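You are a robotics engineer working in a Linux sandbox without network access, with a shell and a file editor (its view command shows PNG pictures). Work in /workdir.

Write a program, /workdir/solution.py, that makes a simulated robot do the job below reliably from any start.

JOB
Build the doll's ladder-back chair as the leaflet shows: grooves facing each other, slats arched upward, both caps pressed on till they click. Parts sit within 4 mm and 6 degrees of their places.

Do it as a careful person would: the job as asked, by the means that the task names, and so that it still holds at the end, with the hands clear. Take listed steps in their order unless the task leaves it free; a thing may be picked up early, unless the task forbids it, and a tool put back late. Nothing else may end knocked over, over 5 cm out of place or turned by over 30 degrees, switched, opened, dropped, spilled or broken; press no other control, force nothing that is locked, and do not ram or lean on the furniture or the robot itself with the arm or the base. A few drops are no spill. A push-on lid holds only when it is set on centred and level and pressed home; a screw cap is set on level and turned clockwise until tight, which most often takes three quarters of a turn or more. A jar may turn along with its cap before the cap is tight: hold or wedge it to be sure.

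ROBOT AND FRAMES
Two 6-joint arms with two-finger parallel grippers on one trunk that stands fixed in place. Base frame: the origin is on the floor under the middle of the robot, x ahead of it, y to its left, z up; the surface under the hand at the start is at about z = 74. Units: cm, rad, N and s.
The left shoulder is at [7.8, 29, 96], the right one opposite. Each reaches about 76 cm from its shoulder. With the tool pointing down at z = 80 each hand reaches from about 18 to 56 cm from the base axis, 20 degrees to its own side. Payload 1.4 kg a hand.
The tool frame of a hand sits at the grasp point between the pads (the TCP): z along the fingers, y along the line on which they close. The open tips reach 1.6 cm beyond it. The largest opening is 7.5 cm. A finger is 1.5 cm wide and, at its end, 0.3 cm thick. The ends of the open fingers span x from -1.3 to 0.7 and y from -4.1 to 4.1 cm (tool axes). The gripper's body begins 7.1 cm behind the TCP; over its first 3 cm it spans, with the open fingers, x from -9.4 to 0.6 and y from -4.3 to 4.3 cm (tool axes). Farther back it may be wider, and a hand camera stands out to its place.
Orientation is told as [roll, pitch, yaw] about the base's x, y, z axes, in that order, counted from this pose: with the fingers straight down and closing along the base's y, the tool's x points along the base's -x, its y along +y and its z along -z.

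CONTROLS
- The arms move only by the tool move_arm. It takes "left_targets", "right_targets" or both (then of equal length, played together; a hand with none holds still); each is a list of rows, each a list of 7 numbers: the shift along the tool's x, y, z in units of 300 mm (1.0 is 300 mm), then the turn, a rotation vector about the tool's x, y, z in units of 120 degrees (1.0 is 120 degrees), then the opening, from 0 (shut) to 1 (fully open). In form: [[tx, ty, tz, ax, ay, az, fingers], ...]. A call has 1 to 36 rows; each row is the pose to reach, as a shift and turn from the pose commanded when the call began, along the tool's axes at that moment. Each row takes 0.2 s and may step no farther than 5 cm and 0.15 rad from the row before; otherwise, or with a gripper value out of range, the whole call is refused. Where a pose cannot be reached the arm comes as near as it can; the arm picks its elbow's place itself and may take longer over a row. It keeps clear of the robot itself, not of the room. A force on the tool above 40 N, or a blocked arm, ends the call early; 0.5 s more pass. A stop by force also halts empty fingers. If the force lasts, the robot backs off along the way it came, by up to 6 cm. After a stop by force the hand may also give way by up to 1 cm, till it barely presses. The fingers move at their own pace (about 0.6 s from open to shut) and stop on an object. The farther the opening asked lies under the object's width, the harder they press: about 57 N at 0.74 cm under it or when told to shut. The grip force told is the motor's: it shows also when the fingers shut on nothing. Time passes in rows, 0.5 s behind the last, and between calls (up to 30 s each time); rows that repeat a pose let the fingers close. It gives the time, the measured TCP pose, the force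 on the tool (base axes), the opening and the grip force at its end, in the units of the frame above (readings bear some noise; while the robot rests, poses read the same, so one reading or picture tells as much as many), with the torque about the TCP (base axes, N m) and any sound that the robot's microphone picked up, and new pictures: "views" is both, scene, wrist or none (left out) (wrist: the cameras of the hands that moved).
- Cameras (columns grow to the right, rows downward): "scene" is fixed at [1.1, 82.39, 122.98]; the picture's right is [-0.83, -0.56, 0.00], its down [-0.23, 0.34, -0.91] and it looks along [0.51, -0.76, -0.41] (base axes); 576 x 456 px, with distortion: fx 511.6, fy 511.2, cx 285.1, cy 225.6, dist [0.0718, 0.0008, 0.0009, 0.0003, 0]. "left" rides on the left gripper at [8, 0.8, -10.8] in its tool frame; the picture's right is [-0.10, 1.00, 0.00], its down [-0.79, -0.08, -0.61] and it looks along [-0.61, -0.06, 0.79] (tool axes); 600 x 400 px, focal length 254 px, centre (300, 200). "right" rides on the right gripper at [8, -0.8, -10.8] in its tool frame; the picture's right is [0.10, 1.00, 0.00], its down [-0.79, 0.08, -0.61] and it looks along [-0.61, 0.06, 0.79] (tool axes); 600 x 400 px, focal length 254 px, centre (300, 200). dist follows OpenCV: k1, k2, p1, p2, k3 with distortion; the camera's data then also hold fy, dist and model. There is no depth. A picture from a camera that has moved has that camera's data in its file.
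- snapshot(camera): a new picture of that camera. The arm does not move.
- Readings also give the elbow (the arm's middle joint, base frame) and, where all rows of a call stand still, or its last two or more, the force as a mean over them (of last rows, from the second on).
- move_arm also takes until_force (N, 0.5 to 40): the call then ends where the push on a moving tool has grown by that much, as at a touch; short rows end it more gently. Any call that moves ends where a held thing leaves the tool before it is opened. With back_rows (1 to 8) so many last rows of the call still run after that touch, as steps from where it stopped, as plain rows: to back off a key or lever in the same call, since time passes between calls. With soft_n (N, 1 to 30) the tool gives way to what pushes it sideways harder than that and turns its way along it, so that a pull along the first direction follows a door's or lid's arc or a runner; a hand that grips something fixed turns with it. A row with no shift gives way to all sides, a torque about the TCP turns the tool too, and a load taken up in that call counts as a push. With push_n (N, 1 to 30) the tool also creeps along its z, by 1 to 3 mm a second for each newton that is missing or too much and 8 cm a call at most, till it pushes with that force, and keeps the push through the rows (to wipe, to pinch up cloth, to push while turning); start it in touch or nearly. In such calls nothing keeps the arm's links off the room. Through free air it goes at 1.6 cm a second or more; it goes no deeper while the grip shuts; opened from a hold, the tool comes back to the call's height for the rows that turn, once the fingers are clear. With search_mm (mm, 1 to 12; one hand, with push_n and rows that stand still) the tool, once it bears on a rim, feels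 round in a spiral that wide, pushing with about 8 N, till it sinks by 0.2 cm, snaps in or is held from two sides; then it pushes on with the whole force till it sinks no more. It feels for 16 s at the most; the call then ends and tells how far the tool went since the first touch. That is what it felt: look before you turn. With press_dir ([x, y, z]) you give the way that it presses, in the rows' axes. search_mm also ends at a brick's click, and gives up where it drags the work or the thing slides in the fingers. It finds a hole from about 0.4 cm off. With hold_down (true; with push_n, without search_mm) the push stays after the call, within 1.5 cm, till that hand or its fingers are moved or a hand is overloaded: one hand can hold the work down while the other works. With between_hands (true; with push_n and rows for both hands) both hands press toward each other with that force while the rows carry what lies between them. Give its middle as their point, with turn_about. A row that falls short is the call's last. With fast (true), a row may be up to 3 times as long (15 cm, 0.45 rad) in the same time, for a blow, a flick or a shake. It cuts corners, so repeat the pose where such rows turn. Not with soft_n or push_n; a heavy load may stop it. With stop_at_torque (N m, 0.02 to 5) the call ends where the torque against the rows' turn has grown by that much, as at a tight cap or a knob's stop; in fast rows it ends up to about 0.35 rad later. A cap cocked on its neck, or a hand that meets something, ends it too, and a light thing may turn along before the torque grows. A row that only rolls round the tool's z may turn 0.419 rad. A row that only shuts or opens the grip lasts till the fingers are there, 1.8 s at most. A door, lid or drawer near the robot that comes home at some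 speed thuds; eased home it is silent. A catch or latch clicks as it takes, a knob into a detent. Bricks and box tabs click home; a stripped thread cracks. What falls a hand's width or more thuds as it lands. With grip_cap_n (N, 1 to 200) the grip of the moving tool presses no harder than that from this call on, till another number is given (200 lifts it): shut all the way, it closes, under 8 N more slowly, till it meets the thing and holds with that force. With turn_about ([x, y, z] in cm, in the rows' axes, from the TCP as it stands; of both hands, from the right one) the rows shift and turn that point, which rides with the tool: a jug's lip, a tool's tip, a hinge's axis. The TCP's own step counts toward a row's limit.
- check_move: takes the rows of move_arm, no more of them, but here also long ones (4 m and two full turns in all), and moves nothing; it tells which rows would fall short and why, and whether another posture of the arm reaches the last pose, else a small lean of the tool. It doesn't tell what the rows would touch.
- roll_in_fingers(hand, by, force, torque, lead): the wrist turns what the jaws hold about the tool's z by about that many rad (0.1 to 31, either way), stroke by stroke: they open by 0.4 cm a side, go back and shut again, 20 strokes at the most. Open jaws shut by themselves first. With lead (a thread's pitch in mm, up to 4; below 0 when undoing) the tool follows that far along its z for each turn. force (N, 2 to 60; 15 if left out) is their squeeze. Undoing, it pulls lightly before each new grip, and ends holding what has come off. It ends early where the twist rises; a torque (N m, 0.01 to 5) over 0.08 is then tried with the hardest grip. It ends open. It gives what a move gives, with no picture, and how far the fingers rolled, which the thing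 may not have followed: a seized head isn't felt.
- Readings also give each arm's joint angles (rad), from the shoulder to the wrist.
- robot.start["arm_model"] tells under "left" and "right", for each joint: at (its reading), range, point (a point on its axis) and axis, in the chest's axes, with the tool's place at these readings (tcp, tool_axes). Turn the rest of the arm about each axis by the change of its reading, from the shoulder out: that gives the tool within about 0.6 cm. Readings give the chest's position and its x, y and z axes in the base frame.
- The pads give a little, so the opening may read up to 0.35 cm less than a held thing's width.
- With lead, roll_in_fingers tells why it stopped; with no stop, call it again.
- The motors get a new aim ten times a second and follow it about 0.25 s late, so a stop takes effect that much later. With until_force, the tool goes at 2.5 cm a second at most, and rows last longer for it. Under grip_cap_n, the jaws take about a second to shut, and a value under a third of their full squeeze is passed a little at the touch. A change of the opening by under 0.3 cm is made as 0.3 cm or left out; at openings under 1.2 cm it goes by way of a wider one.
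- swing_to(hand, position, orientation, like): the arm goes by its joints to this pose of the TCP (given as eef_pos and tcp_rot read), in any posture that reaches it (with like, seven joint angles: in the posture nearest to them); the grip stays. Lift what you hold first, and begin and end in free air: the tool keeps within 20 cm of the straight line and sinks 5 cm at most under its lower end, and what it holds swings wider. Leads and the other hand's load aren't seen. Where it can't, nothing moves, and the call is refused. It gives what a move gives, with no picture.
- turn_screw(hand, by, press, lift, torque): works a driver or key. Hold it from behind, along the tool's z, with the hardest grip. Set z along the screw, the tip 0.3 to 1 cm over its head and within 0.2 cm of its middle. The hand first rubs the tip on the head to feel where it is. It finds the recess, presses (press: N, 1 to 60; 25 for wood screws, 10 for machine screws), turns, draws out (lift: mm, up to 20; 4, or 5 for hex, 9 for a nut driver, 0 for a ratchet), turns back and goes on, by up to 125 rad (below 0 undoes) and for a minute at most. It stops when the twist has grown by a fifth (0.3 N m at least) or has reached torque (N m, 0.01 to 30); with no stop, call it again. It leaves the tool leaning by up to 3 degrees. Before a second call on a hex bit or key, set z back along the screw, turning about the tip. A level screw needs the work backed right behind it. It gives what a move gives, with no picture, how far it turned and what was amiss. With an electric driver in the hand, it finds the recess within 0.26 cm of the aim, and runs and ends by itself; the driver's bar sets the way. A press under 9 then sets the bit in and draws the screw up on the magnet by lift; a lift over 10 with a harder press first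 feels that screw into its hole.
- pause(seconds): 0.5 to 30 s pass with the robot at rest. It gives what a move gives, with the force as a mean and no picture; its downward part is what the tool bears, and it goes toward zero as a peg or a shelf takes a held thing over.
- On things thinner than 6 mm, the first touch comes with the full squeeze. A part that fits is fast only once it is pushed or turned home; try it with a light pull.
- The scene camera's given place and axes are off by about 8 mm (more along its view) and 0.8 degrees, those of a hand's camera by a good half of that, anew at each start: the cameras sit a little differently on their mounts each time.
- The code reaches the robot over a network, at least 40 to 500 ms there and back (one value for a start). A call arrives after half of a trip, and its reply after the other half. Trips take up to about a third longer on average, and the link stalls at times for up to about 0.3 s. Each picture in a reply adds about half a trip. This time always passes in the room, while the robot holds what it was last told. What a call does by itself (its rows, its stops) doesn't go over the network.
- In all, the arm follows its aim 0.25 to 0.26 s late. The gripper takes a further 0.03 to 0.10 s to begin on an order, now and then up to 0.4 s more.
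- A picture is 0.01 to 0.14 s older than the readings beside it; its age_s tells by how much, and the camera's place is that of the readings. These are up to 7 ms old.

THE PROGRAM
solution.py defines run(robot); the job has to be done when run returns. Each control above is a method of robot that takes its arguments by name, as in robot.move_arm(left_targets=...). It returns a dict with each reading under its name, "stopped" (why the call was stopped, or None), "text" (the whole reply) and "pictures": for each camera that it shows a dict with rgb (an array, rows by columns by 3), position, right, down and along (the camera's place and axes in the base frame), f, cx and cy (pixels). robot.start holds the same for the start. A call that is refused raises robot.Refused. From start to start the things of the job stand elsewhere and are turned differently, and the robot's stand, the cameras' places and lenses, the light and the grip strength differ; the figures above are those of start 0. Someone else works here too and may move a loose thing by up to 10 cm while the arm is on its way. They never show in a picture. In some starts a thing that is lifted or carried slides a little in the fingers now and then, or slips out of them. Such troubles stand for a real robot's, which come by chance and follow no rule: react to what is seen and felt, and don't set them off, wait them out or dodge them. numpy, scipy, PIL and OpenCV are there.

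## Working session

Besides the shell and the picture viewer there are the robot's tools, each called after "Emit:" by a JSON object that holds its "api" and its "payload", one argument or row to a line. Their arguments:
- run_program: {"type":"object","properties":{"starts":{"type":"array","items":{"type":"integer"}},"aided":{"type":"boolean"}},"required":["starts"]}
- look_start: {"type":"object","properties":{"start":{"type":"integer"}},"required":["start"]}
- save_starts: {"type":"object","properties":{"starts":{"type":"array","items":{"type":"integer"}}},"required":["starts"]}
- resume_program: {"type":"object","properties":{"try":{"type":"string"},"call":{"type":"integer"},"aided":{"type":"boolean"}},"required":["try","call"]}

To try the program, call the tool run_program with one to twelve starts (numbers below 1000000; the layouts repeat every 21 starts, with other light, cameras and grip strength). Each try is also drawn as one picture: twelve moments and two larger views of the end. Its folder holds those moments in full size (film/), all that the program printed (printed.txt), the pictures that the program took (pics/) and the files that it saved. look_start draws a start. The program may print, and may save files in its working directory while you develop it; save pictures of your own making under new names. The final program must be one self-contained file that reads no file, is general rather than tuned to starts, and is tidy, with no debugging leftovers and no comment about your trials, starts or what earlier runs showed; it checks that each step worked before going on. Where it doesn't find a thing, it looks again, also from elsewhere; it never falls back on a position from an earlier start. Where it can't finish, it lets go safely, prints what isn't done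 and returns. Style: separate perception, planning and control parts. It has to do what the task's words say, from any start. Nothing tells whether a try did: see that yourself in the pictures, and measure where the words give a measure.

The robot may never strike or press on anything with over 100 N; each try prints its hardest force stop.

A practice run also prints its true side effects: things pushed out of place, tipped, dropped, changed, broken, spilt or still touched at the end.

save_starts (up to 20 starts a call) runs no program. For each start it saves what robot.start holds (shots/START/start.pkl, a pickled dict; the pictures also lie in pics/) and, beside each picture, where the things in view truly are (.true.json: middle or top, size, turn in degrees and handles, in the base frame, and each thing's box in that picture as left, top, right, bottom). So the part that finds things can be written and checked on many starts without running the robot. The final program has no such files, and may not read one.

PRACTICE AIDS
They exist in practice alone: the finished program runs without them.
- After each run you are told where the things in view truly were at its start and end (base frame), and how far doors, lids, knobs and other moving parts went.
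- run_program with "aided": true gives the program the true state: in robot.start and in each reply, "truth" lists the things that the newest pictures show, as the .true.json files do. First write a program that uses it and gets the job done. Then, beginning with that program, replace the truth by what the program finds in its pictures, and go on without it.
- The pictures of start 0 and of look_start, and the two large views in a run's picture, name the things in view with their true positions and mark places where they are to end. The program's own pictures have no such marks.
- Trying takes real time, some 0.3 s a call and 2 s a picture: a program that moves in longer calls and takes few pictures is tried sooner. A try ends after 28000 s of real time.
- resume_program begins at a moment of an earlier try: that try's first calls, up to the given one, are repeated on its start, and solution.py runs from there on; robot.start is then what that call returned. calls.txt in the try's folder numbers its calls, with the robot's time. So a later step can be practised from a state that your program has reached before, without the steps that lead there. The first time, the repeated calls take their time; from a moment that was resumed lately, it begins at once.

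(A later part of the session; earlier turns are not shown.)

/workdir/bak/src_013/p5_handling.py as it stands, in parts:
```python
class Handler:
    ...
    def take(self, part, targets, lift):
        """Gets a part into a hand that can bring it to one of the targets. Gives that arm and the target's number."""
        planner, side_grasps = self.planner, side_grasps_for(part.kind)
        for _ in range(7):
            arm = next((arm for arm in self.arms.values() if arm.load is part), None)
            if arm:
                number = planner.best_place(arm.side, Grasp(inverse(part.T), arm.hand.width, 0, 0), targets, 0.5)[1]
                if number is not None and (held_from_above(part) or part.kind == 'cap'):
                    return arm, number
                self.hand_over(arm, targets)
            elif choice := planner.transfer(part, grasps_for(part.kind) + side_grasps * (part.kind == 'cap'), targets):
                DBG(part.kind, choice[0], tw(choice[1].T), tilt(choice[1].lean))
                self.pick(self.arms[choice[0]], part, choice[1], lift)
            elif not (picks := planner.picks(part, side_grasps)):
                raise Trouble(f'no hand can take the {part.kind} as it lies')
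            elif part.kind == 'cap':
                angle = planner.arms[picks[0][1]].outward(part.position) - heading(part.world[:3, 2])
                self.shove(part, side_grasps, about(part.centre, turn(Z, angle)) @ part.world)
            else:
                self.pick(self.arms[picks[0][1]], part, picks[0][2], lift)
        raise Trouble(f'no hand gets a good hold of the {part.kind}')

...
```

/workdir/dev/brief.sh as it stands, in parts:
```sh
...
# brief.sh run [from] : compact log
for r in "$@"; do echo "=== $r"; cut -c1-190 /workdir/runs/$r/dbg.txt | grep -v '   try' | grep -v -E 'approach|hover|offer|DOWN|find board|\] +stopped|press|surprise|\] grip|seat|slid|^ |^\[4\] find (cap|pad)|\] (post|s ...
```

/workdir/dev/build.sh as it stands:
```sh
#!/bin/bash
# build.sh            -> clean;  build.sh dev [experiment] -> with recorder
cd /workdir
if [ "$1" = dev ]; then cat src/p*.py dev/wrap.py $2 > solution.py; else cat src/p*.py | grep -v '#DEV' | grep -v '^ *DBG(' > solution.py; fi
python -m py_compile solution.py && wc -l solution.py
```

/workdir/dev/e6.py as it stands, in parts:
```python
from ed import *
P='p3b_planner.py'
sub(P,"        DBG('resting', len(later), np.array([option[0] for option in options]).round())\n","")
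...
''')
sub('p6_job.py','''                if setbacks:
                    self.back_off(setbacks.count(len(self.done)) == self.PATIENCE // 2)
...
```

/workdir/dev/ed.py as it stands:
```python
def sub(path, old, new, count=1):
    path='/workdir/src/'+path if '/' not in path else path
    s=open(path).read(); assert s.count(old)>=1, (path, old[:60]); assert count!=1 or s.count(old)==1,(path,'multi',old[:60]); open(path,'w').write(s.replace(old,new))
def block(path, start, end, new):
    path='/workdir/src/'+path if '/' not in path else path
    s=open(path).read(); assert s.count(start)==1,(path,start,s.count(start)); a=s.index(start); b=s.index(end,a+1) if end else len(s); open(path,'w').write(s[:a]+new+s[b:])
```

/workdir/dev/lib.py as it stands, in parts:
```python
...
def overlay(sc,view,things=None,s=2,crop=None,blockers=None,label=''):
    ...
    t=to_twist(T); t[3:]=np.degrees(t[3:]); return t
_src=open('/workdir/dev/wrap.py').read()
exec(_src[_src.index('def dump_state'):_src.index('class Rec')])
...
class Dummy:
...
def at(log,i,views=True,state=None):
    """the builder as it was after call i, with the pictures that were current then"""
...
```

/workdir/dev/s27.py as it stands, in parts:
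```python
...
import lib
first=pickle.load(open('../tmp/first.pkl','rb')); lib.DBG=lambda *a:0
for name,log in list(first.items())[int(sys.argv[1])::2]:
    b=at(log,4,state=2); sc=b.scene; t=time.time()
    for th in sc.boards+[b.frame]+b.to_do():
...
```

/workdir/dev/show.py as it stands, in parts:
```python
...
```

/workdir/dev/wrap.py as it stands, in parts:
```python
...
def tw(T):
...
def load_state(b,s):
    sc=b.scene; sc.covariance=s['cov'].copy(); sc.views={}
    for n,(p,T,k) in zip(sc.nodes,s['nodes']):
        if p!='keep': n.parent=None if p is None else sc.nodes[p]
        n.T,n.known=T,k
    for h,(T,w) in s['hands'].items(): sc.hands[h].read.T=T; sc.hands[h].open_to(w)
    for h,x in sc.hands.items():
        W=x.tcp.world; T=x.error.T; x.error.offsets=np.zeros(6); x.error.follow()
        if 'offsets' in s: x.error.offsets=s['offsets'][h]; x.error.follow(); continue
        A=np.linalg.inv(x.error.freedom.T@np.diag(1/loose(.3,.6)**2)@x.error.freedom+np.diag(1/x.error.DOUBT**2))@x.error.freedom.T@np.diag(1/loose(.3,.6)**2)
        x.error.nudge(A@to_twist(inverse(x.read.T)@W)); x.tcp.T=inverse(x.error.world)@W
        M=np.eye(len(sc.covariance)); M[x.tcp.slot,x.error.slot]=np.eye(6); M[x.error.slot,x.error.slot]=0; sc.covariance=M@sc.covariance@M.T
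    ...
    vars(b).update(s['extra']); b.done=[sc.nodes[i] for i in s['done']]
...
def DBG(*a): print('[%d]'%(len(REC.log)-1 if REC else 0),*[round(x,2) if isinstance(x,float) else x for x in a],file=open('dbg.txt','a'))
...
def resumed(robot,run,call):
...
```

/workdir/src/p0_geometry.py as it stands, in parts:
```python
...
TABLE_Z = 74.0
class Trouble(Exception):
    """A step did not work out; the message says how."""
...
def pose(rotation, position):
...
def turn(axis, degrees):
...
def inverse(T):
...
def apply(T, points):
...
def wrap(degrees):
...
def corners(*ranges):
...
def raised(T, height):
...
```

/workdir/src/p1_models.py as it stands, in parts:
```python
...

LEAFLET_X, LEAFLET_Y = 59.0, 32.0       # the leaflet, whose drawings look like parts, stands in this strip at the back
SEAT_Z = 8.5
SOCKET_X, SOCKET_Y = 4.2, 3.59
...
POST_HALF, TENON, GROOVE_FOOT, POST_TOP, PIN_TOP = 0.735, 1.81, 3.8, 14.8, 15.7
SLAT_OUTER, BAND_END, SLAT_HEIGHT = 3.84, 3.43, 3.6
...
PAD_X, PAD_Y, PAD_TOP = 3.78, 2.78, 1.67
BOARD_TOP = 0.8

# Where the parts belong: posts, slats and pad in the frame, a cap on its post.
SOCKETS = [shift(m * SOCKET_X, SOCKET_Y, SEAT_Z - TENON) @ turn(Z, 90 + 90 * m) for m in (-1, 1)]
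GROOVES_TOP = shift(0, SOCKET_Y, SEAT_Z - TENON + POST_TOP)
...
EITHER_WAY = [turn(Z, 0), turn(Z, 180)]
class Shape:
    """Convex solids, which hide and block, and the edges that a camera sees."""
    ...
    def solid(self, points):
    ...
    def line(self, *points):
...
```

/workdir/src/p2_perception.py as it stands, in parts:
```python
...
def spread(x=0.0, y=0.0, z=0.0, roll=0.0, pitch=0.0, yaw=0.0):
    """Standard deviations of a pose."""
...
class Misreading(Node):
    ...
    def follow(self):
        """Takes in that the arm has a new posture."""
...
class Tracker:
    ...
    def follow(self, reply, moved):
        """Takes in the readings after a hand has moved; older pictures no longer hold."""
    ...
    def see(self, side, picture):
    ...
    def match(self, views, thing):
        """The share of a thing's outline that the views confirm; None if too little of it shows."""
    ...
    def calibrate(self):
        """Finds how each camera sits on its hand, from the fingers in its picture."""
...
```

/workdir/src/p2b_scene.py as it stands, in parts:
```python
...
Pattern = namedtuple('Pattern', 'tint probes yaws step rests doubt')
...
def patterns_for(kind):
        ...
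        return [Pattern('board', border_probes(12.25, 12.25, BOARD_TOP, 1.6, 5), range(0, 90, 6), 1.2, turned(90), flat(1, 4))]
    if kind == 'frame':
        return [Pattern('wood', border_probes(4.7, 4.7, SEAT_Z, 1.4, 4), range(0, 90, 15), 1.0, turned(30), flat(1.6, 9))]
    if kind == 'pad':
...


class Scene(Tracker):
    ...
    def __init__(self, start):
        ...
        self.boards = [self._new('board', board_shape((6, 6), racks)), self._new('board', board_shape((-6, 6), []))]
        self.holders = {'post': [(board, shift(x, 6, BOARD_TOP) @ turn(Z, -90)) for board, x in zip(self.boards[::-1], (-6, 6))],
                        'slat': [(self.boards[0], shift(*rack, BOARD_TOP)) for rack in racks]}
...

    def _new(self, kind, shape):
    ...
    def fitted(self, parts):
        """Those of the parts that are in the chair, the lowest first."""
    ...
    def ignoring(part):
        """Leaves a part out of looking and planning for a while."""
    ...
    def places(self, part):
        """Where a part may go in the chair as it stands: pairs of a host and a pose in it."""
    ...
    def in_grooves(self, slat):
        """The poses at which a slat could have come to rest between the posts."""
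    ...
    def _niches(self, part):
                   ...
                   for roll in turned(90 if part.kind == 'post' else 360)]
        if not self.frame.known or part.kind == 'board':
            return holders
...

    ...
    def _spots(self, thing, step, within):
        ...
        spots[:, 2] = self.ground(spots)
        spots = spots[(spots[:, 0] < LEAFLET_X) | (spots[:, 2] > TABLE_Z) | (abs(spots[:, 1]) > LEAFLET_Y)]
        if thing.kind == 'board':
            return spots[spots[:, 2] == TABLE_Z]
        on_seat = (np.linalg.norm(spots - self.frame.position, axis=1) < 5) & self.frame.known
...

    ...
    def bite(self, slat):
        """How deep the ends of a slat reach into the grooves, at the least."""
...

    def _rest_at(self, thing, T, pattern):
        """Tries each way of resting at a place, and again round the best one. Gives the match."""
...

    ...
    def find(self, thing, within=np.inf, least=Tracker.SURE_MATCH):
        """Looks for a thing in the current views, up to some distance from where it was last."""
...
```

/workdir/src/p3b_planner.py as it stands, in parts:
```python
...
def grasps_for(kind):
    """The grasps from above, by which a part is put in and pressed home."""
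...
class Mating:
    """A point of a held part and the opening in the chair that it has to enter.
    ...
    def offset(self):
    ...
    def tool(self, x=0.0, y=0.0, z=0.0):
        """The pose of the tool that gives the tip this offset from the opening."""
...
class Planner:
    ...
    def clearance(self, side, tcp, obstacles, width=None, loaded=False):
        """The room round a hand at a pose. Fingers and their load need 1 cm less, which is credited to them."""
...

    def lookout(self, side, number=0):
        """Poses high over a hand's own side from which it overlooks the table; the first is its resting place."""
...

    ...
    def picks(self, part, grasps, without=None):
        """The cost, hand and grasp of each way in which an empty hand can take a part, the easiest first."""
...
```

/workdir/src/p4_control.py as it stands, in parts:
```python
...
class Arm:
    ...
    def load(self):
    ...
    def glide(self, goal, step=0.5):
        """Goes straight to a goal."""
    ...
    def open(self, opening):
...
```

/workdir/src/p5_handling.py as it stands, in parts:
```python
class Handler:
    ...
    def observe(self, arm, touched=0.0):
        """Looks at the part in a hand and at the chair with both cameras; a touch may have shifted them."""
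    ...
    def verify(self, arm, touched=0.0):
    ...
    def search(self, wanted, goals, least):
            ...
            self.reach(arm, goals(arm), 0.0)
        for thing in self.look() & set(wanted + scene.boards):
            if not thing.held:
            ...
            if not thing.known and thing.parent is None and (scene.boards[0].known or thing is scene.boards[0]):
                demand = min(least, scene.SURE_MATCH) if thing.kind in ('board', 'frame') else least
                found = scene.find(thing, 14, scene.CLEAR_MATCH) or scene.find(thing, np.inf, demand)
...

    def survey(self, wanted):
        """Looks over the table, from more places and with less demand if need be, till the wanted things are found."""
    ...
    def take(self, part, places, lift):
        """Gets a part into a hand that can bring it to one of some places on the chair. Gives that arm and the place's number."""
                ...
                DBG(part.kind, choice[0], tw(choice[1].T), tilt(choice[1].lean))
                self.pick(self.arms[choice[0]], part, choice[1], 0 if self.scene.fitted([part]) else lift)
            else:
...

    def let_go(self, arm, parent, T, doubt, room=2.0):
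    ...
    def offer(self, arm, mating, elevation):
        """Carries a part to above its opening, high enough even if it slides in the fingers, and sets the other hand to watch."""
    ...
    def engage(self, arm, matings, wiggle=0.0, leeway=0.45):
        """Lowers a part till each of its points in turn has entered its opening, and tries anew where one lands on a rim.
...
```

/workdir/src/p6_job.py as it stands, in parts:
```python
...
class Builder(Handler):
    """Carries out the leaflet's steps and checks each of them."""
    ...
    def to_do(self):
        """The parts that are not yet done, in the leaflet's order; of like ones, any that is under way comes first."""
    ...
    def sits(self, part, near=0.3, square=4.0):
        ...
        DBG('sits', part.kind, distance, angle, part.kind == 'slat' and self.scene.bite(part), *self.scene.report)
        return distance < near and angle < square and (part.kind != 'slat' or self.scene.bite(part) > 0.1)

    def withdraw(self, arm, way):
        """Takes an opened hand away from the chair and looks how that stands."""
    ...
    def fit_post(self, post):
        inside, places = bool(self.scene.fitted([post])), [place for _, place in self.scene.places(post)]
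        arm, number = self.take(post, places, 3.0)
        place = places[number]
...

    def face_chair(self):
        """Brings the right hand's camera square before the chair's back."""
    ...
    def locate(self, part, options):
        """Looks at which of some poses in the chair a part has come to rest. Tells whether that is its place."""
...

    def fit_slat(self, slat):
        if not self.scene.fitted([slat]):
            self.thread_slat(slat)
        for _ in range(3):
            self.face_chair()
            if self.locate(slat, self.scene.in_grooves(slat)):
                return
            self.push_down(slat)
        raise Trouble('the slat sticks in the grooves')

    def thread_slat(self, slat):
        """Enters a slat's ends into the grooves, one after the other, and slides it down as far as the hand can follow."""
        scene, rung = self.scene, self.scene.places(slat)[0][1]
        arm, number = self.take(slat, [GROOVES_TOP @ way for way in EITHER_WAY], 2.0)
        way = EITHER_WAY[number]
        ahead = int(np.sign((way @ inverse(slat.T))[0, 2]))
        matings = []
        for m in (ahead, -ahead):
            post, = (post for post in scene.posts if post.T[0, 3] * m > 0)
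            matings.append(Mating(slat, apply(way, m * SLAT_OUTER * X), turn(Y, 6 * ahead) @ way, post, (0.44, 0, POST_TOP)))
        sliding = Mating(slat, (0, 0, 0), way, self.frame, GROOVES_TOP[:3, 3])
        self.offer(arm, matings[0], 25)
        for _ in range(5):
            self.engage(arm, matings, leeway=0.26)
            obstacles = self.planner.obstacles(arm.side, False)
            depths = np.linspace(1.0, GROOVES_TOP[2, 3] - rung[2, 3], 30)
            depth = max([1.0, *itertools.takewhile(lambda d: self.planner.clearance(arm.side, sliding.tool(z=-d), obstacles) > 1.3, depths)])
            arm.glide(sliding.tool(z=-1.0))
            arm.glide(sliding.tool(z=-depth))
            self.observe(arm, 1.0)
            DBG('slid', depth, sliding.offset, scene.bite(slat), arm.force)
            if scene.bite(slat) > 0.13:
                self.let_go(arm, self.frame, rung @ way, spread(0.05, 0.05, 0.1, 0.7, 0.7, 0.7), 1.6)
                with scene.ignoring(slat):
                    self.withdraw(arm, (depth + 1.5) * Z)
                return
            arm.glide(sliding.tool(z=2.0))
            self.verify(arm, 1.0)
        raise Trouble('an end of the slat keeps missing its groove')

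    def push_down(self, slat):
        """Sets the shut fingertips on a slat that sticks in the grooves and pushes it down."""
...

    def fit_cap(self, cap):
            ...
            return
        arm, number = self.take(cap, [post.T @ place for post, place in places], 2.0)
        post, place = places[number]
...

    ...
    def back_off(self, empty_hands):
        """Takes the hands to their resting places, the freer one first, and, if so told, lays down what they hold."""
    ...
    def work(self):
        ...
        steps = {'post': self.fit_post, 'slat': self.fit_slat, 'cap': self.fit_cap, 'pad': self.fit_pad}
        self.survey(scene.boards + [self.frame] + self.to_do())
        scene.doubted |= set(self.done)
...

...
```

```bash
cd /workdir/dev && export OMP_NUM_THREADS=1 OPENBLAS_NUM_THREADS=1 && python - <<'E'
from ed import *
block('p6_job.py','    def fit_slat(','    def push_down(','''    def fit_slat(self, slat):
        scene = self.scene
        if not scene.fitted([slat]):
            self.thread_slat(slat)
        for _ in range(4):
            self.face_chair()
            down = self.locate(slat, scene.in_grooves(slat))
            if not scene.grooved(slat) and not scene.fitted(scene.caps) and self.planner.picks(slat, grasps_for('slat')):
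                self.thread_slat(slat)
            elif down:
                return
            else:
                self.push_down(slat)
        raise Trouble('the slat sticks in the grooves')

    def thread_slat(self, slat):
        """Enters a slat's ends into the grooves, one after the other, slides it down and lets go."""
        scene, rung = self.scene, self.scene.places(slat)[0][1]
        arm, number = self.take(slat, [raised(GROOVES_TOP, 3.5) @ way for way in EITHER_WAY], 4.5 if scene.fitted([slat]) else 2.0)
        way = EITHER_WAY[number]
        ahead = int(np.sign((way @ inverse(slat.T))[0, 2]))
        matings = []
        for m in (ahead, -ahead):
            post, = (post for post in scene.posts if post.T[0, 3] * m > 0)
            matings.append(Mating(slat, apply(way, m * SLAT_OUTER * X), turn(Y, 6 * ahead) @ way, post, (0.44, 0, POST_TOP)))
        sliding, aside = Mating(slat, (0, 0, 0), way, self.frame, GROOVES_TOP[:3, 3]), -0.12 * ahead
        self.offer(arm, matings[0], 25)
        for _ in range(5):
            self.engage(arm, matings, leeway=0.26)
            deepest = self.planner.deepest(arm.side, sliding.tool(), 1.0, GROOVES_TOP[2, 3] - rung[2, 3])
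            # The posts give way to a slat that is led off the middle, so it is steered by sight, stage by stage.
            for depth in np.linspace(1.0, deepest, 3):
                arm.glide(sliding.tool(x=aside, z=-depth))
                self.observe(arm, 1.0)
                DBG('slid', depth, sliding.offset, scene.bite(slat), float(aside), arm.force)
                aside = np.clip(aside - 0.8 * sliding.offset[0], -0.5, 0.5)
            if scene.grooved(slat):
                self.let_go(arm, self.frame, rung @ way, spread(0.05, 0.05, 0.1, 0.7, 0.7, 0.7), 1.6)
                with scene.ignoring(slat):
                    self.withdraw(arm, (deepest + 1.5) * Z)
                return
            arm.glide(sliding.tool(z=2.0))
            self.verify(arm, 1.0)
        raise Trouble('an end of the slat keeps missing its groove')

''')
sub('p6_job.py',"return distance < near and angle < square and (part.kind != 'slat' or self.scene.bite(part) > 0.1)","return distance < near and angle < square")
sub('p6_job.py',"self.take(post, places, 3.0)","self.take(post, places, 0.0 if inside else 3.0)")
sub('p6_job.py',"for post, place in places], 2.0)","for post, place in places], 0.0 if inside else 2.0)")
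sub('p5_handling.py',"choice[1], 0 if self.scene.fitted([part]) else lift)","choice[1], lift)")
sub('p2b_scene.py','''    def _rest_at(''','''    def grooved(self, slat):
        return self.bite(slat) > 0.2

    def _rest_at(''')
sub('p3b_planner.py','''    def lookout(''','''    def deepest(self, side, tcp, least, most):
        """How far, between two bounds, a hand can go straight down from a pose."""
        obstacles, depths = self.obstacles(side, False), np.linspace(least, most, 30)
        return max([least, *itertools.takewhile(lambda depth: self.clearance(side, raised(tcp, -depth), obstacles) > 1.3, depths)])

    def lookout(''')
E
cat x_res.py; (python s27.py 0 2>&1 | cut -c1-130) & (python fake.py 6 2>&1 | cut -c1-330; timeout 450 python toy.py 8 2>&1 | tail -4 | cut -c1-200) ; wait
```

```text
def main(robot):
    b=resumed(robot,'015_start30',358)
    b.fit_pad(b.scene.pad)
    b.back_off(False)
    for arm in b.arms.values():
        def show(s): DBG(s,arm.side,arm.reply['time_s'],tw(inverse(arm.aim)@arm.hand.read.T),arm.model.joints(arm.aim)-arm.model.joints(arm.hand.read.T))
        goal=b.planner.lookout(arm.side)
        arm.settle(goal,0); show('before')
        true=arm.aim; arm.aim=true@shift(1,1,0)@turn(X,3); arm.adrift=True
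        arm.anchor(); show('anchored'); DBG(arm.reply['text'][:1500])
        arm.settle(goal,0); show('after')
The chair is built.
6 ok cpu 121 rows 1673 calls 179 shov:l post:r <23 -45 1.0> post:l <26 11 1.0> slat:l <20 35 1.0> 1.0 3.2 5.5 <26 -0 1.0> slat:l <20 35 1.0> 1.0 3.2 5.4 <26 -0 1.0> slat:l <20 35 1.0> 1.0 2.4 3.8 <26 -0 1.0> cap:l <26 5 1.0> cap:r <26 4 1.0> pad:r <29 50 1.0> <20 -0 0.8> <26 6 1.0> <20 -0 1.0> <23 6 1.0>
Still running in the background as job /tmp/bash_jobs.1000/514c21d318fb (pid 10071).
```

```bash
cat /tmp/bash_jobs.1000/514c21d318fb/stdout /tmp/bash_jobs.1000/514c21d318fb/stderr | tail -n +3; cd /workdir; cat > dev/x_res.py <<'E'
def main(robot):
    b=resumed(robot,'021_start50',333)
    b.fit_slat(b.to_do()[0])
    b.back_off(False)
E
dev/build.sh dev dev/x_res.py; sed -n 330,337p runs/021_start50/calls.txt | cut -c1-100
```

```text
    b.fit_pad(b.scene.pad)
    b.back_off(False)
    for arm in b.arms.values():
        def show(s): DBG(s,arm.side,arm.reply['time_s'],tw(inverse(arm.aim)@arm.hand.read.T),arm.model.joints(arm.aim)-arm.model.joints(arm.hand.read.T))
        goal=b.planner.lookout(arm.side)
        arm.settle(goal,0); show('before')
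        true=arm.aim; arm.aim=true@shift(1,1,0)@turn(X,3); arm.adrift=True
        arm.anchor(); show('anchored'); DBG(arm.reply['text'][:1500])
        arm.settle(goal,0); show('after')
The chair is built.
6 ok cpu 121 rows 1673 calls 179 shov:l post:r <23 -45 1.0> post:l <26 11 1.0> slat:l <20 35 1.0> 1.0 3.2 5.5 <26 -0 1.0> slat:l <20 35 1.0> 1.0 3.2 5.4 <26 -0 1.0> slat:l <20 35 1.0> 1.0 2.4 3.8 <26 -0 1.0> cap:l <26 5 1.0> cap:r <26 4 1.0> pad:r <29 50 1.0> <20 -0 0.8> <26 6 1.0> <20 -0 1.0> <23 6 1.0>
015_start21 54s [('fr', 0.4, 0), ('pa', 0.3, 0), ('ca', 0.3, 0), ('ca', 0.3, 0)]
015_start23 46s [('fr', 0.4, 0), ('pa', 0.1, 0), ('ca', 0.2, 0), ('ca', 0.6, 0)]
015_start25 60s [('fr', 0.4, 0), ('pa', 0.5, 0), ('ca', 0.3, 0), ('ca', 0.5, 0)]
015_start27 87s [('fr', 1.6, 0), ('pa', 0.8, 0), ('ca', 0.5, 0), ('ca', 14.5, 85)]
015_start29 49s [('fr', 1.5, 0), ('pa', 0.8, 0), ('ca', 0.4, 0), ('ca', 2.1, 0)]
015_start31 51s [('fr', 0.8, 0), ('pa', 1.0, 0), ('ca', 0.7, 0), ('ca', 0.8, 0)]
018_start33 68s [('fr', 0.4, 0), ('pa', 0.4, 0), ('ca', 0.4, 0), ('ca', 0.3, 0)]
018_start35 56s [('fr', 0.8, 0), ('pa', 0.4, 0), ('ca', 0.4, 0), ('ca', 0.9, 0)]
018_start37 52s [('fr', 0.1, 0), ('pa', 0.3, 0), ('ca', 0.1, 0), ('ca', 0.3, 0)]
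018_start39 58s [('fr', 0.6, 0), ('pa', 0.9, 0), ('ca', 0.8, 0), ('ca', 0.5, 0)]
018_start41 67s [('fr', 0.5, 0), ('pa', 0.5, 0), ('ca', 0.4, 0), ('ca', 0.4, 0)]
018_start44 61s [('fr', 0.3, 0), ('pa', 0.1, 0), ('ca', 0.0, 0), ('ca', 0.6, 0)]
2466 solution.py
330 625.9 s snapshot
331 626.1 s snapshot
332 638.1 s move_arm
333 640.8 s move_arm
334 641.0 s snapshot
335 641.2 s snapshot
336 649.2 s move_arm
337 651.4 s move_arm
```

```bash
cd /workdir/dev && export OMP_NUM_THREADS=1 OPENBLAS_NUM_THREADS=1 && python - <<'E'
from ed import *
sub('/workdir/dev/s27.py',"b=at(log,4,state=2); sc=b.scene; t=time.time()","""b=Builder(Dummy(log[0]['r'])); sc=b.scene; t=time.time(); sc.calibrate(); sc.follow(log[1]['r'],'left'); sc.follow(log[2]['r'],'right')
    for l in log[3:5]: sc.see(l['kw']['camera'],l['r']['pictures'][l['kw']['camera']])""")
E
(python s27.py 0 > ../tmp/s27_0.txt 2>&1; python s27.py 1 > ../tmp/s27_1.txt 2>&1) > /dev/null 2>&1 &
echo started
```

```text
started
```

Emit:
{"api": "resume_program", "payload": {
  "try": "021_start50",
  "call": 333,
  "aided": true
}}

```text
start 50: the program ran to its end; ended at 749 s after 61 calls; force stops 0; side effects: none; picture: runs/022_start50/film.png
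truly, at the start (base frame, cm): doll chair frame middle [55.1, 0.7, 78.2], turned -72.0 degrees; grooved post middle [50.6, 26.9, 82.6], turned 176.0 degrees; grooved post middle [51.1, -21.4, 82.6], turned -179.0 degrees; arched slat middle [38.5, 38.8, 76.6], turned -94.0 degrees; arched slat middle [45.5, 38.3, 76.6], turned -94.0 degrees; arched slat middle [52.5, 37.7, 76.6], turned -94.0 degrees; seat pad middle [44.7, -35.2, 75.7], turned 147.0 degrees; post cap middle [61.2, 25.2, 75.2], turned -12.0 degrees; post cap middle [34.3, -21.1, 76.0], turned -127.0 degrees; parts board middle [45.2, -27.4, 75.3], turned -89.0 degrees; parts board middle [45.1, 33.3, 75.3], turned -94.0 degrees
truly, at the end (base frame, cm): doll chair frame middle [37.2, -0.2, 78.2], turned -76.0 degrees; grooved post middle [41.7, -3.4, 88.4], turned 104.0 degrees; grooved post middle [39.6, 4.7, 88.4], turned -76.0 degrees; arched slat middle [40.7, 0.6, 93.5], turned 104.0 degrees; arched slat middle [40.7, 0.7, 89.9], turned 104.0 degrees; arched slat middle [40.6, 0.7, 86.3], turned 104.0 degrees; seat pad middle [44.7, -35.2, 75.7], turned 147.0 degrees; post cap middle [61.2, 25.2, 75.2], turned -12.0 degrees; post cap middle [34.2, -21.2, 76.0], turned -126.0 degrees; parts board middle [45.1, -27.4, 75.3], turned -89.0 degrees; parts board middle [44.8, 33.3, 75.3], turned -94.0 degrees
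calls 395 pics 207 wall 187 cpu 36
```

```bash
cd /workdir; grep -E 'sits|slid|DOWN|TROUB|grip|astray' runs/022_start50/dbg.txt | sed -E 's/( [a-z]{2}[LR][0-9]{2})+ ?[a-zLR0-9]*$//' | cut -c1-120; grep -v '   try' runs/021_start50/dbg.txt | awk -F'[][]' '$2>=372 && $2<=424' | cut -c1-150 | grep -v sits; cat tmp/s27_*.txt | cut -c1-120
```

```text
[336] sits slat 0.27 1.05 0.12
[346] grip 0.36 [ 0.2  0.1 -0.4]
[364] DOWN [ 0.05 -0.03 -0.38] [ 2.1 -0.8  0.5]
[367] DOWN [ 0.28 -0.15 -0.46] [ 1.3  0.8 -0.1]
[373] DOWN [ 0.06 -0.03 -0.41] [ 2.3 -0.7  0.2]
[376] DOWN [ 0.16 -0.05 -0.45] [ 1.2 -0.1  0.1]
[379] slid 1.0 [ 0.05 -0.02 -1.01] 0.25 -0.12 [ 1.7 -1.4  0.5]
[382] slid 2.4 [-0.04 -0.02 -2.24] 0.29 -0.16 [ 1.3 -0.2  0.9]
[385] slid 3.8 [ 0.05  0.02 -3.15] 0.31 -0.13 [ 0.4 -0.4  0.2]
[389] astray ['cap']
[393] sits slat 0.06 0.31 0.36
[376] find cap False [61.37 26.01 75.22] 1.6 0.0
[380] find cap True [ 45.28 -60.86  74.92] 177.52 86.0
[380] cap right [ -0.6    0.     2.36 166.3   -0.    68.88] 0.0
[383] astray ['cap'] boR80 caR23
[383] found otherwise cap [ 37.81 -61.35  74.92] 86.0
[383] cap right [ -1.01   0.     1.58   0.   100.     0.  ] 0.0
[386] approach cap [ 0.75 -0.45 -2.47  0.35  0.18 -1.91] caR54
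[388] approach cap [-0.06  0.36 -0.37 -0.11 -0.25 -0.17] caR55
[390] approach cap [ 0.02 -0.1  -0.04 -0.17 -0.06 -0.34] caR52
[392] grip 0.0 [-0.9  2.4 -0.4]
[393] TROUBLE the fingers did not close on the cap
[400] find cap False [ 37.9  -61.56  74.92] -86.46 86.0
[404] find cap False [ 37.92 -61.57  74.92] -86.48 86.0
[408] find cap False [ 37.91 -61.57  74.92] -86.49 86.0
[412] find cap False [ 37.91 -61.57  74.92] -86.49 86.0
[416] find cap False [ 37.91 -61.56  74.92] -86.49 86.0
[420] find cap True [31.31 38.88 74.92] -96.54 86.0
[420] view right 22.76 far 17 off 3 seat 0.7
[421] view left 31.18 far 26 off -7 seat 1.0
[424] astray ['cap'] frR79 poR80 poR78 slR82 slR79 slR80 caR71 frL75 poL78 poL56 caL69 boR78 boL77 paL70 boL77 caR20
[424] inspect [('po', 80), ('po', 76), ('sl', 82), ('sl', 79), ('sl', 79), ('ca', 72)]
[424] TROUBLE the slat has left its place
015_start21 55s [('fr', 0.2, 0), ('pa', 0.2, 0), ('ca', 0.2, 0), ('ca', 0.2, 0)]
015_start23 56s [('fr', 0.1, 0), ('pa', 0.4, 0), ('ca', 0.3, 0), ('ca', 0.2, 0)]
015_start25 67s [('fr', 0.1, 0), ('pa', 0.1, 0), ('ca', 0.1, 0), ('ca', 0.1, 0)]
015_start27 99s [('fr', 0.8, 0), ('pa', 0.8, 0), ('ca', 0.5, 0), ('ca', 14.8, 85)]
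015_start29 116s [('fr', 0.8, 0), ('pa', 0.7, 0), ('ca', 0.4, 0), None]
015_start31 58s [('fr', 0.4, 0), ('pa', 0.5, 0), ('ca', 0.3, 0), ('ca', 0.4, 0)]
018_start33 53s [('fr', 0.1, 0), ('pa', 0.1, 0), ('ca', 0.1, 0), ('ca', 0.1, 0)]
018_start35 68s [('fr', 0.3, 0), ('pa', 0.2, 0), ('ca', 0.1, 0), ('ca', 0.4, 0)]
018_start37 62s [('fr', 0.1, 0), ('pa', 0.2, 0), ('ca', 0.1, 0), ('ca', 0.1, 0)]
018_start39 57s [('fr', 0.3, 0), ('pa', 0.4, 0), ('ca', 0.4, 0), ('ca', 0.4, 0)]
018_start41 45s [('fr', 0.2, 0), ('pa', 0.3, 0), ('ca', 0.2, 0), ('ca', 0.2, 0)]
018_start44 40s [('fr', 0.4, 0), ('pa', 0.3, 0), ('ca', 0.3, 0), ('ca', 0.2, 0)]
015_start22 37s [('fr', 0.2, 0), ('pa', 0.1, 0), ('ca', 0.4, 0), ('ca', 0.1, 0)]
015_start24 68s [('fr', 0.6, 0), ('pa', 0.6, 0), ('ca', 0.5, 0), None]
015_start26 37s [('fr', 0.1, 0), ('pa', 0.1, 0), ('ca', 0.1, 0), ('ca', 0.1, 0)]
015_start28 88s [('fr', 0.2, 0), ('pa', 0.1, 0), ('ca', 0.3, 0), ('ca', 1.0, 86)]
```

```bash
cd /workdir/dev && export OMP_NUM_THREADS=1 OPENBLAS_NUM_THREADS=1 && python show.py 021_start50 3 0.8 375 379 380 383 390 419; sed -n '/^class View/,/^class Trace/p' ../src/p2_perception.py | grep -n -A14 "def tints"; python - <<'E'
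import json,glob
for s in range(21):
    th={}
    for f in glob.glob(f'/workdir/shots/{s}/pics/*.true.json'):
        for t in json.load(open(f))['things']: th[(t['name'],tuple(t['centre']))]=t
    print(s,[(t['centre'][:2],t['size'],t['yaw']) for t in th.values() if 'leaf' in t['name']],[t['centre'] for t in th.values() if 'cap' in t['name']])
E
```

```text
23:    def tints(self):
24-        """Maps in which the wooden parts, the boards and the pad stand out, whatever the light."""
25-        red, green, blue = np.log(cv2.GaussianBlur(self.image, (0, 0), 1.0) + 4).transpose(2, 0, 1)
26-        return {'wood': (red - green) / 0.2, 'board': (green - red) / 0.12, 'pad': (blue - green) / 0.18}
27-
28-    @cached_property
29-    def edge_distance(self):
30-        """For each direction, how far each pixel is from an edge that runs that way."""
31-        image = cv2.GaussianBlur(np.log(self.image + 25), (0, 0), 0.8)
32-        slopes = [cv2.Sobel(image, -1, *order) / 8 for order in ((1, 0), (0, 1))]
33-        channel = (slopes[0] ** 2 + slopes[1] ** 2).argmax(2)[..., None]
34-        gx, gy = [np.take_along_axis(slope, channel, 2)[..., 0] for slope in slopes]
35-        edges = cv2.Canny((gx * 1e4).astype(np.int16), (gy * 1e4).astype(np.int16), 170, 340, L2gradient=True) > 0
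36-        angle = np.arctan2(gy, gx)
37-        masks = [edges & (np.abs(np.sin(angle - k * np.pi / self.DIRECTIONS)) < 0.33) for k in range(self.DIRECTIONS)]
0 [] [[30.9, 40.5, 75.2], [35.0, -18.3, 76.0]]
1 [] [[48.8, 22.1, 76.0], [37.7, -41.0, 76.0]]
2 [] [[43.8, 42.2, 76.0], [42.7, -28.7, 76.0]]
3 [] [[29.2, 46.8, 74.9], [42.4, -9.1, 76.0]]
4 [] [[46.3, 30.3, 76.0], [56.8, -23.9, 76.0]]
5 [] [[50.5, 33.7, 76.0], [57.9, -33.6, 76.0]]
6 [] [[30.6, 37.3, 75.2], [36.4, -17.9, 76.0]]
7 [] [[48.1, 24.2, 76.0], [58.8, -22.9, 76.0]]
8 [] [[61.2, 25.2, 75.2], [34.3, -21.1, 76.0]]
9 [] [[57.1, 32.7, 76.0], [40.7, -28.6, 76.0]]
10 [] [[47.6, 15.1, 76.0], [43.0, -37.5, 76.0]]
11 [] [[37.4, 29.1, 76.0], [38.0, -31.1, 76.0]]
12 [] [[47.9, 23.4, 76.0], [49.0, -13.1, 75.2]]
13 [] [[32.4, 31.2, 75.2], [52.6, -23.8, 76.0]]
14 [] [[51.2, 13.7, 75.2], [41.0, -25.0, 76.0]]
15 [([69.2, 1.0], [42.0, 19.3, 26.5], -93.0)] [[51.1, 49.6, 76.0], [26.3, -8.9, 75.2]]
16 [] [[52.9, 48.7, 76.0], [46.2, -8.2, 76.0]]
17 [] [[50.1, 36.3, 76.0], [51.3, -9.5, 75.2]]
18 [] [[43.4, 22.0, 76.0], [49.1, -16.8, 76.0]]
19 [] [[33.4, 23.1, 76.0], [41.7, -19.2, 76.0]]
20 [] [[38.6, 47.3, 76.0], [33.2, -11.6, 76.0]]
```

View /workdir/tmp/a.png

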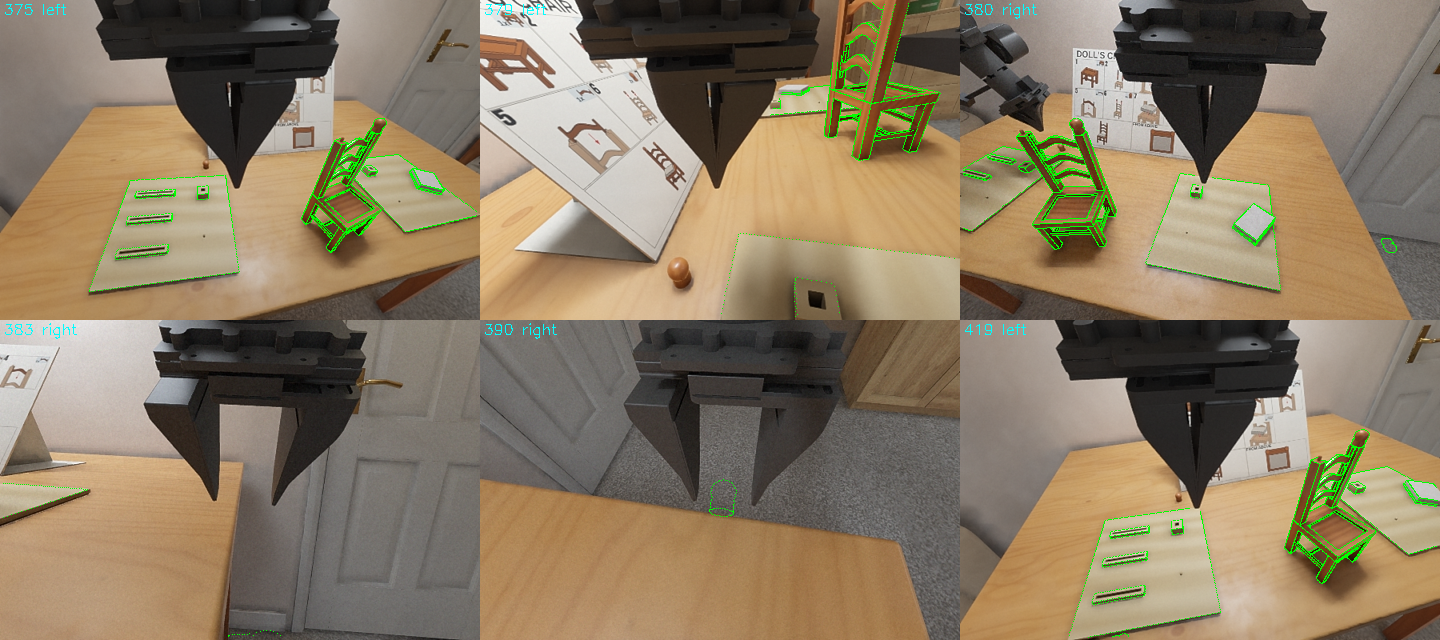

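```bash
cd /workdir/dev && export OMP_NUM_THREADS=1 OPENBLAS_NUM_THREADS=1 && sed -n '/    def centre/,/^class CapShape/p' ../src/p1_models.py | tail -n +4; grep -n -A10 "^def board_shape" ../src/p1_models.py; sed -n '/^class Trace/,/    def jacobian/p' ../src/p2_perception.py; grep -n -B1 -A4 "^def spread\|^def loose\|^def flat" ../src/p2_perception.py
```

```text
    @cached_property
    def radius(self):
        return np.linalg.norm(self.vertices - self.centre, axis=1).max()

    @cached_property
    def faces(self):
        """The planes of all solids, and the index at which each solid's begin."""
        planes = [np.unique(ConvexHull(solid).equations.round(5), axis=0) for solid in self.solids]
        return np.vstack(planes), np.cumsum([0] + [len(p) for p in planes[:-1]])

    @cached_property
    def skin(self):
        """Points spread over the surface, for distance checks."""
        lines = [(solid[a], solid[b]) for solid in self.solids for face in ConvexHull(solid).simplices
                 for a, b in itertools.combinations(face, 2)]
        points = np.vstack([self.vertices, sample_lines(lines, 0.7)[0]])
        return points[np.unique(np.floor(points / (4 * self.spacing)), axis=0, return_index=True)[1]]

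    @cached_property
    def edges(self):
        return sample_lines(self.lines, self.spacing)

    def outline(self, eye):
        """Points on the edges, the step to the next point, and each point's edge."""
        return self.edges

    def distance(self, points):
        planes, starts = self.faces
        return np.maximum.reduceat(points @ planes[:, :3].T + planes[:, 3], starts, axis=1).min(1)

    def hides(self, eye, points, grow):
        """Which of the points are hidden from the eye, with the solids grown a little."""
        planes, starts = self.faces
        rate = (points - eye) @ planes[:, :3].T + 1e-12
        hit = (grow - planes[:, :3] @ eye - planes[:, 3]) / rate
        enter = np.maximum.reduceat(np.where(rate < 0, hit, -np.inf), starts, axis=1)
        leave = np.minimum.reduceat(np.where(rate > 0, hit, np.inf), starts, axis=1)
        return ((enter < leave) & (enter > 0) & (enter < 1)).any(1)


def sample_lines(lines, spacing):
    lines = np.array(lines, float)
    spans = lines[:, 1] - lines[:, 0]
    counts = np.maximum(1, np.round(np.linalg.norm(spans, axis=1) / spacing)).astype(int)
    edge = np.repeat(np.arange(len(lines)), counts)
    along = np.concatenate([(np.arange(count) + 0.5) / count for count in counts])
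    return lines[edge, 0] + along[:, None] * spans[edge], (spans / counts[:, None])[edge], edge


class CapShape(Shape):
207:def board_shape(holder, racks):
208-    shape = Shape(0.3)
209-    shape.solid(corners((-12, 12), (-12.5, 12.5), (0, BOARD_TOP)))
210-    shape.ring((-12, 12), (-12.5, 12.5), BOARD_TOP)
211-    for (x, y), long, wide, top in [(holder, 1.27, 1.27, 2.58)] + [(rack, 4.39, 0.73, 1.58) for rack in racks]:
212-        shape.box((x - long, x + long), (y - wide, y + wide), (BOARD_TOP, top))
213-    return shape
214-
215-
216-def finger_shape(m):
217-    """The finger on the side m of the tool's y, with its pad at y = 0."""
class Trace:
    """The visible part of a thing's outline, where it is expected in a view."""

    def __init__(self, view, thing, blockers):
        self.view, self.thing = view, thing
        world, eye = thing.world, view.camera.position
        local, steps, edge = thing.shape.outline(apply(inverse(world), eye))
        points = apply(world, local)
        pixels, shown = view.project(points)
        along = view.project(apply(world, local + steps))[0] - pixels
        length = np.linalg.norm(along, axis=1)
        keep = np.flatnonzero(shown & (length > 0.05))
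        keep = keep[~hidden(eye, points[keep], blockers)]
        self.points, self.pixels, self.edge = points[keep], pixels[keep], edge[keep]
        self.normals = along[keep, ::-1] * (-1, 1) / length[keep, None]
        self.weights = np.minimum(length[keep] / 2, 1)
        # Errors along one edge are alike, so a long edge counts for less than its length.
        self.votes = self.weights / (1 + np.bincount(self.edge, self.weights)[self.edge] / 15)
        angles = np.arctan2(self.normals[:, 1], self.normals[:, 0])
        self.directions = np.round(angles / np.pi * View.DIRECTIONS).astype(int) % View.DIRECTIONS

    def jacobian(self, toward, size):
6-
7:def spread(x=0.0, y=0.0, z=0.0, roll=0.0, pitch=0.0, yaw=0.0):
8-    """Standard deviations of a pose."""
9-    return np.r_[x, y, z, np.radians([roll, pitch, yaw])] + 1e-4
10-
11-
12:def loose(distance, angle):
13-    return spread(distance, distance, distance, angle, angle, angle)
14-
15-
16:def flat(distance, angle):
17-    return spread(distance, distance, yaw=angle)
18-
19-
20-def read_pose(reply, side):
```

```bash
cd /workdir/dev && export OMP_NUM_THREADS=1 OPENBLAS_NUM_THREADS=1 && python - <<'E'
from ed import *
block('p1_models.py','LEAFLET_X, LEAFLET_Y','SEAT_Z = 8.5','')
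sub('p1_models.py','BOARD_TOP = 0.8\n','BOARD_TOP = 0.8\nLEAFLET_HALF, LEAFLET_HEIGHT, LEAFLET_LEAN = 21.0, 29.7, turn(Y, 27)\n')
sub('p1_models.py','def finger_shape(m):','''def leaflet_shape():
    """The leaflet, which leans back from its foot."""
    shape, sides = Shape(0.3), (-LEAFLET_HALF, LEAFLET_HALF)
    sheet = apply(LEAFLET_LEAN, corners((0, 0.2), sides, (0, LEAFLET_HEIGHT)))
    shape.solid(sheet)
    shape.line(*sheet[[0, 1, 3, 2, 0]])
    shape.skin = apply(LEAFLET_LEAN, corners([0], np.linspace(*sides, 25), np.linspace(0, LEAFLET_HEIGHT, 18)))
    return shape


def finger_shape(m):''')
sub('p2b_scene.py',"""        spots = spots[(spots[:, 0] < LEAFLET_X) | (spots[:, 2] > TABLE_Z) | (abs(spots[:, 1]) > LEAFLET_Y)]
        if thing.kind == 'board':
""","""        if thing in self.setting:
""")
sub('p2b_scene.py',"if not self.frame.known or part.kind == 'board':","if not self.frame.known or part in self.setting:")
sub('p2b_scene.py',"        self.holders = {","        self.setting = self.boards + [self._new('leaflet', leaflet_shape())]\n        self.holders = {")
sub('p2b_scene.py',"    if kind == 'frame':\n        return [Pattern(","""    if kind == 'leaflet':
        probes = [[(0, y, z) for z in (1.5, -1.5)] for y in np.linspace(-17, 17, 8)]
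        probes += [[(0, m * (LEAFLET_HALF + out), z) for out in (-1.5, 1.5)] for m in (-1, 1) for z in (2, 4, 6)]
        return [Pattern('pad', apply(LEAFLET_LEAN, probes), range(-20, 21, 4), 1.2, [np.eye(4)], spread(0.8, 0.8, 0.1, 0, 3, 3))]
    if kind == 'frame':
        return [Pattern(""")
sub('p5_handling.py',"set(wanted + scene.boards)","set(wanted + scene.setting)")
sub('p5_handling.py',"if thing.kind in ('board', 'frame') else least","if thing in scene.setting + [self.frame] else least")
sub('p6_job.py',"self.survey(scene.boards + [self.frame]","self.survey(scene.setting + [self.frame]")
sub('/workdir/dev/wrap.py',"sc.covariance=s['cov'].copy()","sc.covariance=np.pad(s['cov'],(0,len(sc.covariance)-len(s['cov'])))")
E
cat > s42.py <<'E'
from lib import *
import lib
first=pickle.load(open('../tmp/first.pkl','rb')); lib.DBG=lambda *a:0; ims=[]
for name,log in list(first.items())[int(sys.argv[1])::2]:
    b=Builder(Dummy(log[0]['r'])); sc=b.scene; sc.calibrate(); sc.follow(log[1]['r'],'left'); sc.follow(log[2]['r'],'right')
    for l in log[3:5]: sc.see(l['kw']['camera'],l['r']['pictures'][l['kw']['camera']])
    for th in sc.boards: sc.find(th,np.inf,.5)
    th=sc.setting[2]; t=time.time(); ok=sc.find(th,np.inf,.3)
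    print(name,'%.0fs'%(time.time()-t),ok,th.position,tw(th.T)[3:],[sc.match([v],th) and round(sc.match([v],th),2).item() for v in sc.views.values()],flush=True)
    ims+=[overlay(sc,v,[th],s=1) for v in sc.views.values()]
sheet('../tmp/a%s.png'%sys.argv[1],[i[:230,100:500] for i in ims[:9]],3)
E
python s42.py 0 & python s42.py 1; wait
```

```text
015_start21 2s True [64.32 -0.71 74.25] [-0.05  1.4   5.96] [0.61, 0.71]
015_start22 3s False [0. 0. 0.] [0. 0. 0.] [None, None]
015_start23 3s True [68.78 -6.17 74.18] [ -0.81  -5.87 -14.18] [0.32, 0.64]
015_start24 4s True [64.77 10.33 74.17] [ 0.    2.48 -1.57] [0.76, 0.55]
015_start25 1s True [64.42  9.63 74.33] [ 0.09  2.27 -4.6 ] [0.79, 0.73]
015_start26 6s True [64.99  1.28 74.11] [0.   1.67 0.36] [0.7, 0.59]
015_start27 1s True [64.93  4.74 74.27] [ 0.1   1.83 -5.74] [0.73, 0.71]
015_start29 1s True [64.14  4.31 74.21] [0.12 2.48 0.84] [0.76, 0.76]
015_start31 1s True [ 70.08 -10.66  74.12] [-0.05  1.07  1.33] [0.73, 0.8]
015_start28 1s True [64.76  8.35 74.28] [ 0.01  1.47 -1.52] [0.8, 0.73]
018_start33 3s True [64.43  0.81 74.1 ] [-0.    3.04  0.62] [0.59, 0.62]
015_start30 3s True [65.21  1.1  74.22] [ 0.04  0.41 -1.8 ] [0.48, 0.8]
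018_start35 1s True [64.15  1.38 74.19] [-0.02  2.27 -0.43] [0.78, 0.7]
018_start37 1s True [65.88 11.84 74.13] [-0.    0.55  1.5 ] [0.72, 0.74]
015_start32 1s True [64.73 -5.87 74.26] [ 0.05  1.82 -1.36] [0.65, 0.7]
018_start39 1s True [69.16  3.43 74.07] [-0.02  2.63  2.41] [0.76, 0.75]
018_start41 1s True [65.14 10.87 74.32] [-0.    2.62  0.91] [0.83, 0.77]
018_start34 3s True [66.09  1.46 74.04] [0.04 2.85 1.47] [0.72, 0.48]
018_start44 2s True [66.69 -6.22 74.2 ] [ -2.47 -17.51 -17.4 ] [0.38, 0.52]
018_start36 1s True [60.53  0.44 74.23] [ 0.05  1.13 -0.13] [0.7, 0.74]
018_start38 1s True [64.84  9.73 74.15] [ 0.01  2.36 -0.86] [0.71, 0.6]
018_start40 4s True [61.07  0.89 74.44] [-0.06  1.98 -0.8 ] [0.68, 0.54]
018_start43 4s False [0. 0. 0.] [0. 0. 0.] [None, None]
018_start45 1s True [64.84 10.08 74.21] [ 0.03  2.41 -1.82] [0.68, 0.7]
```

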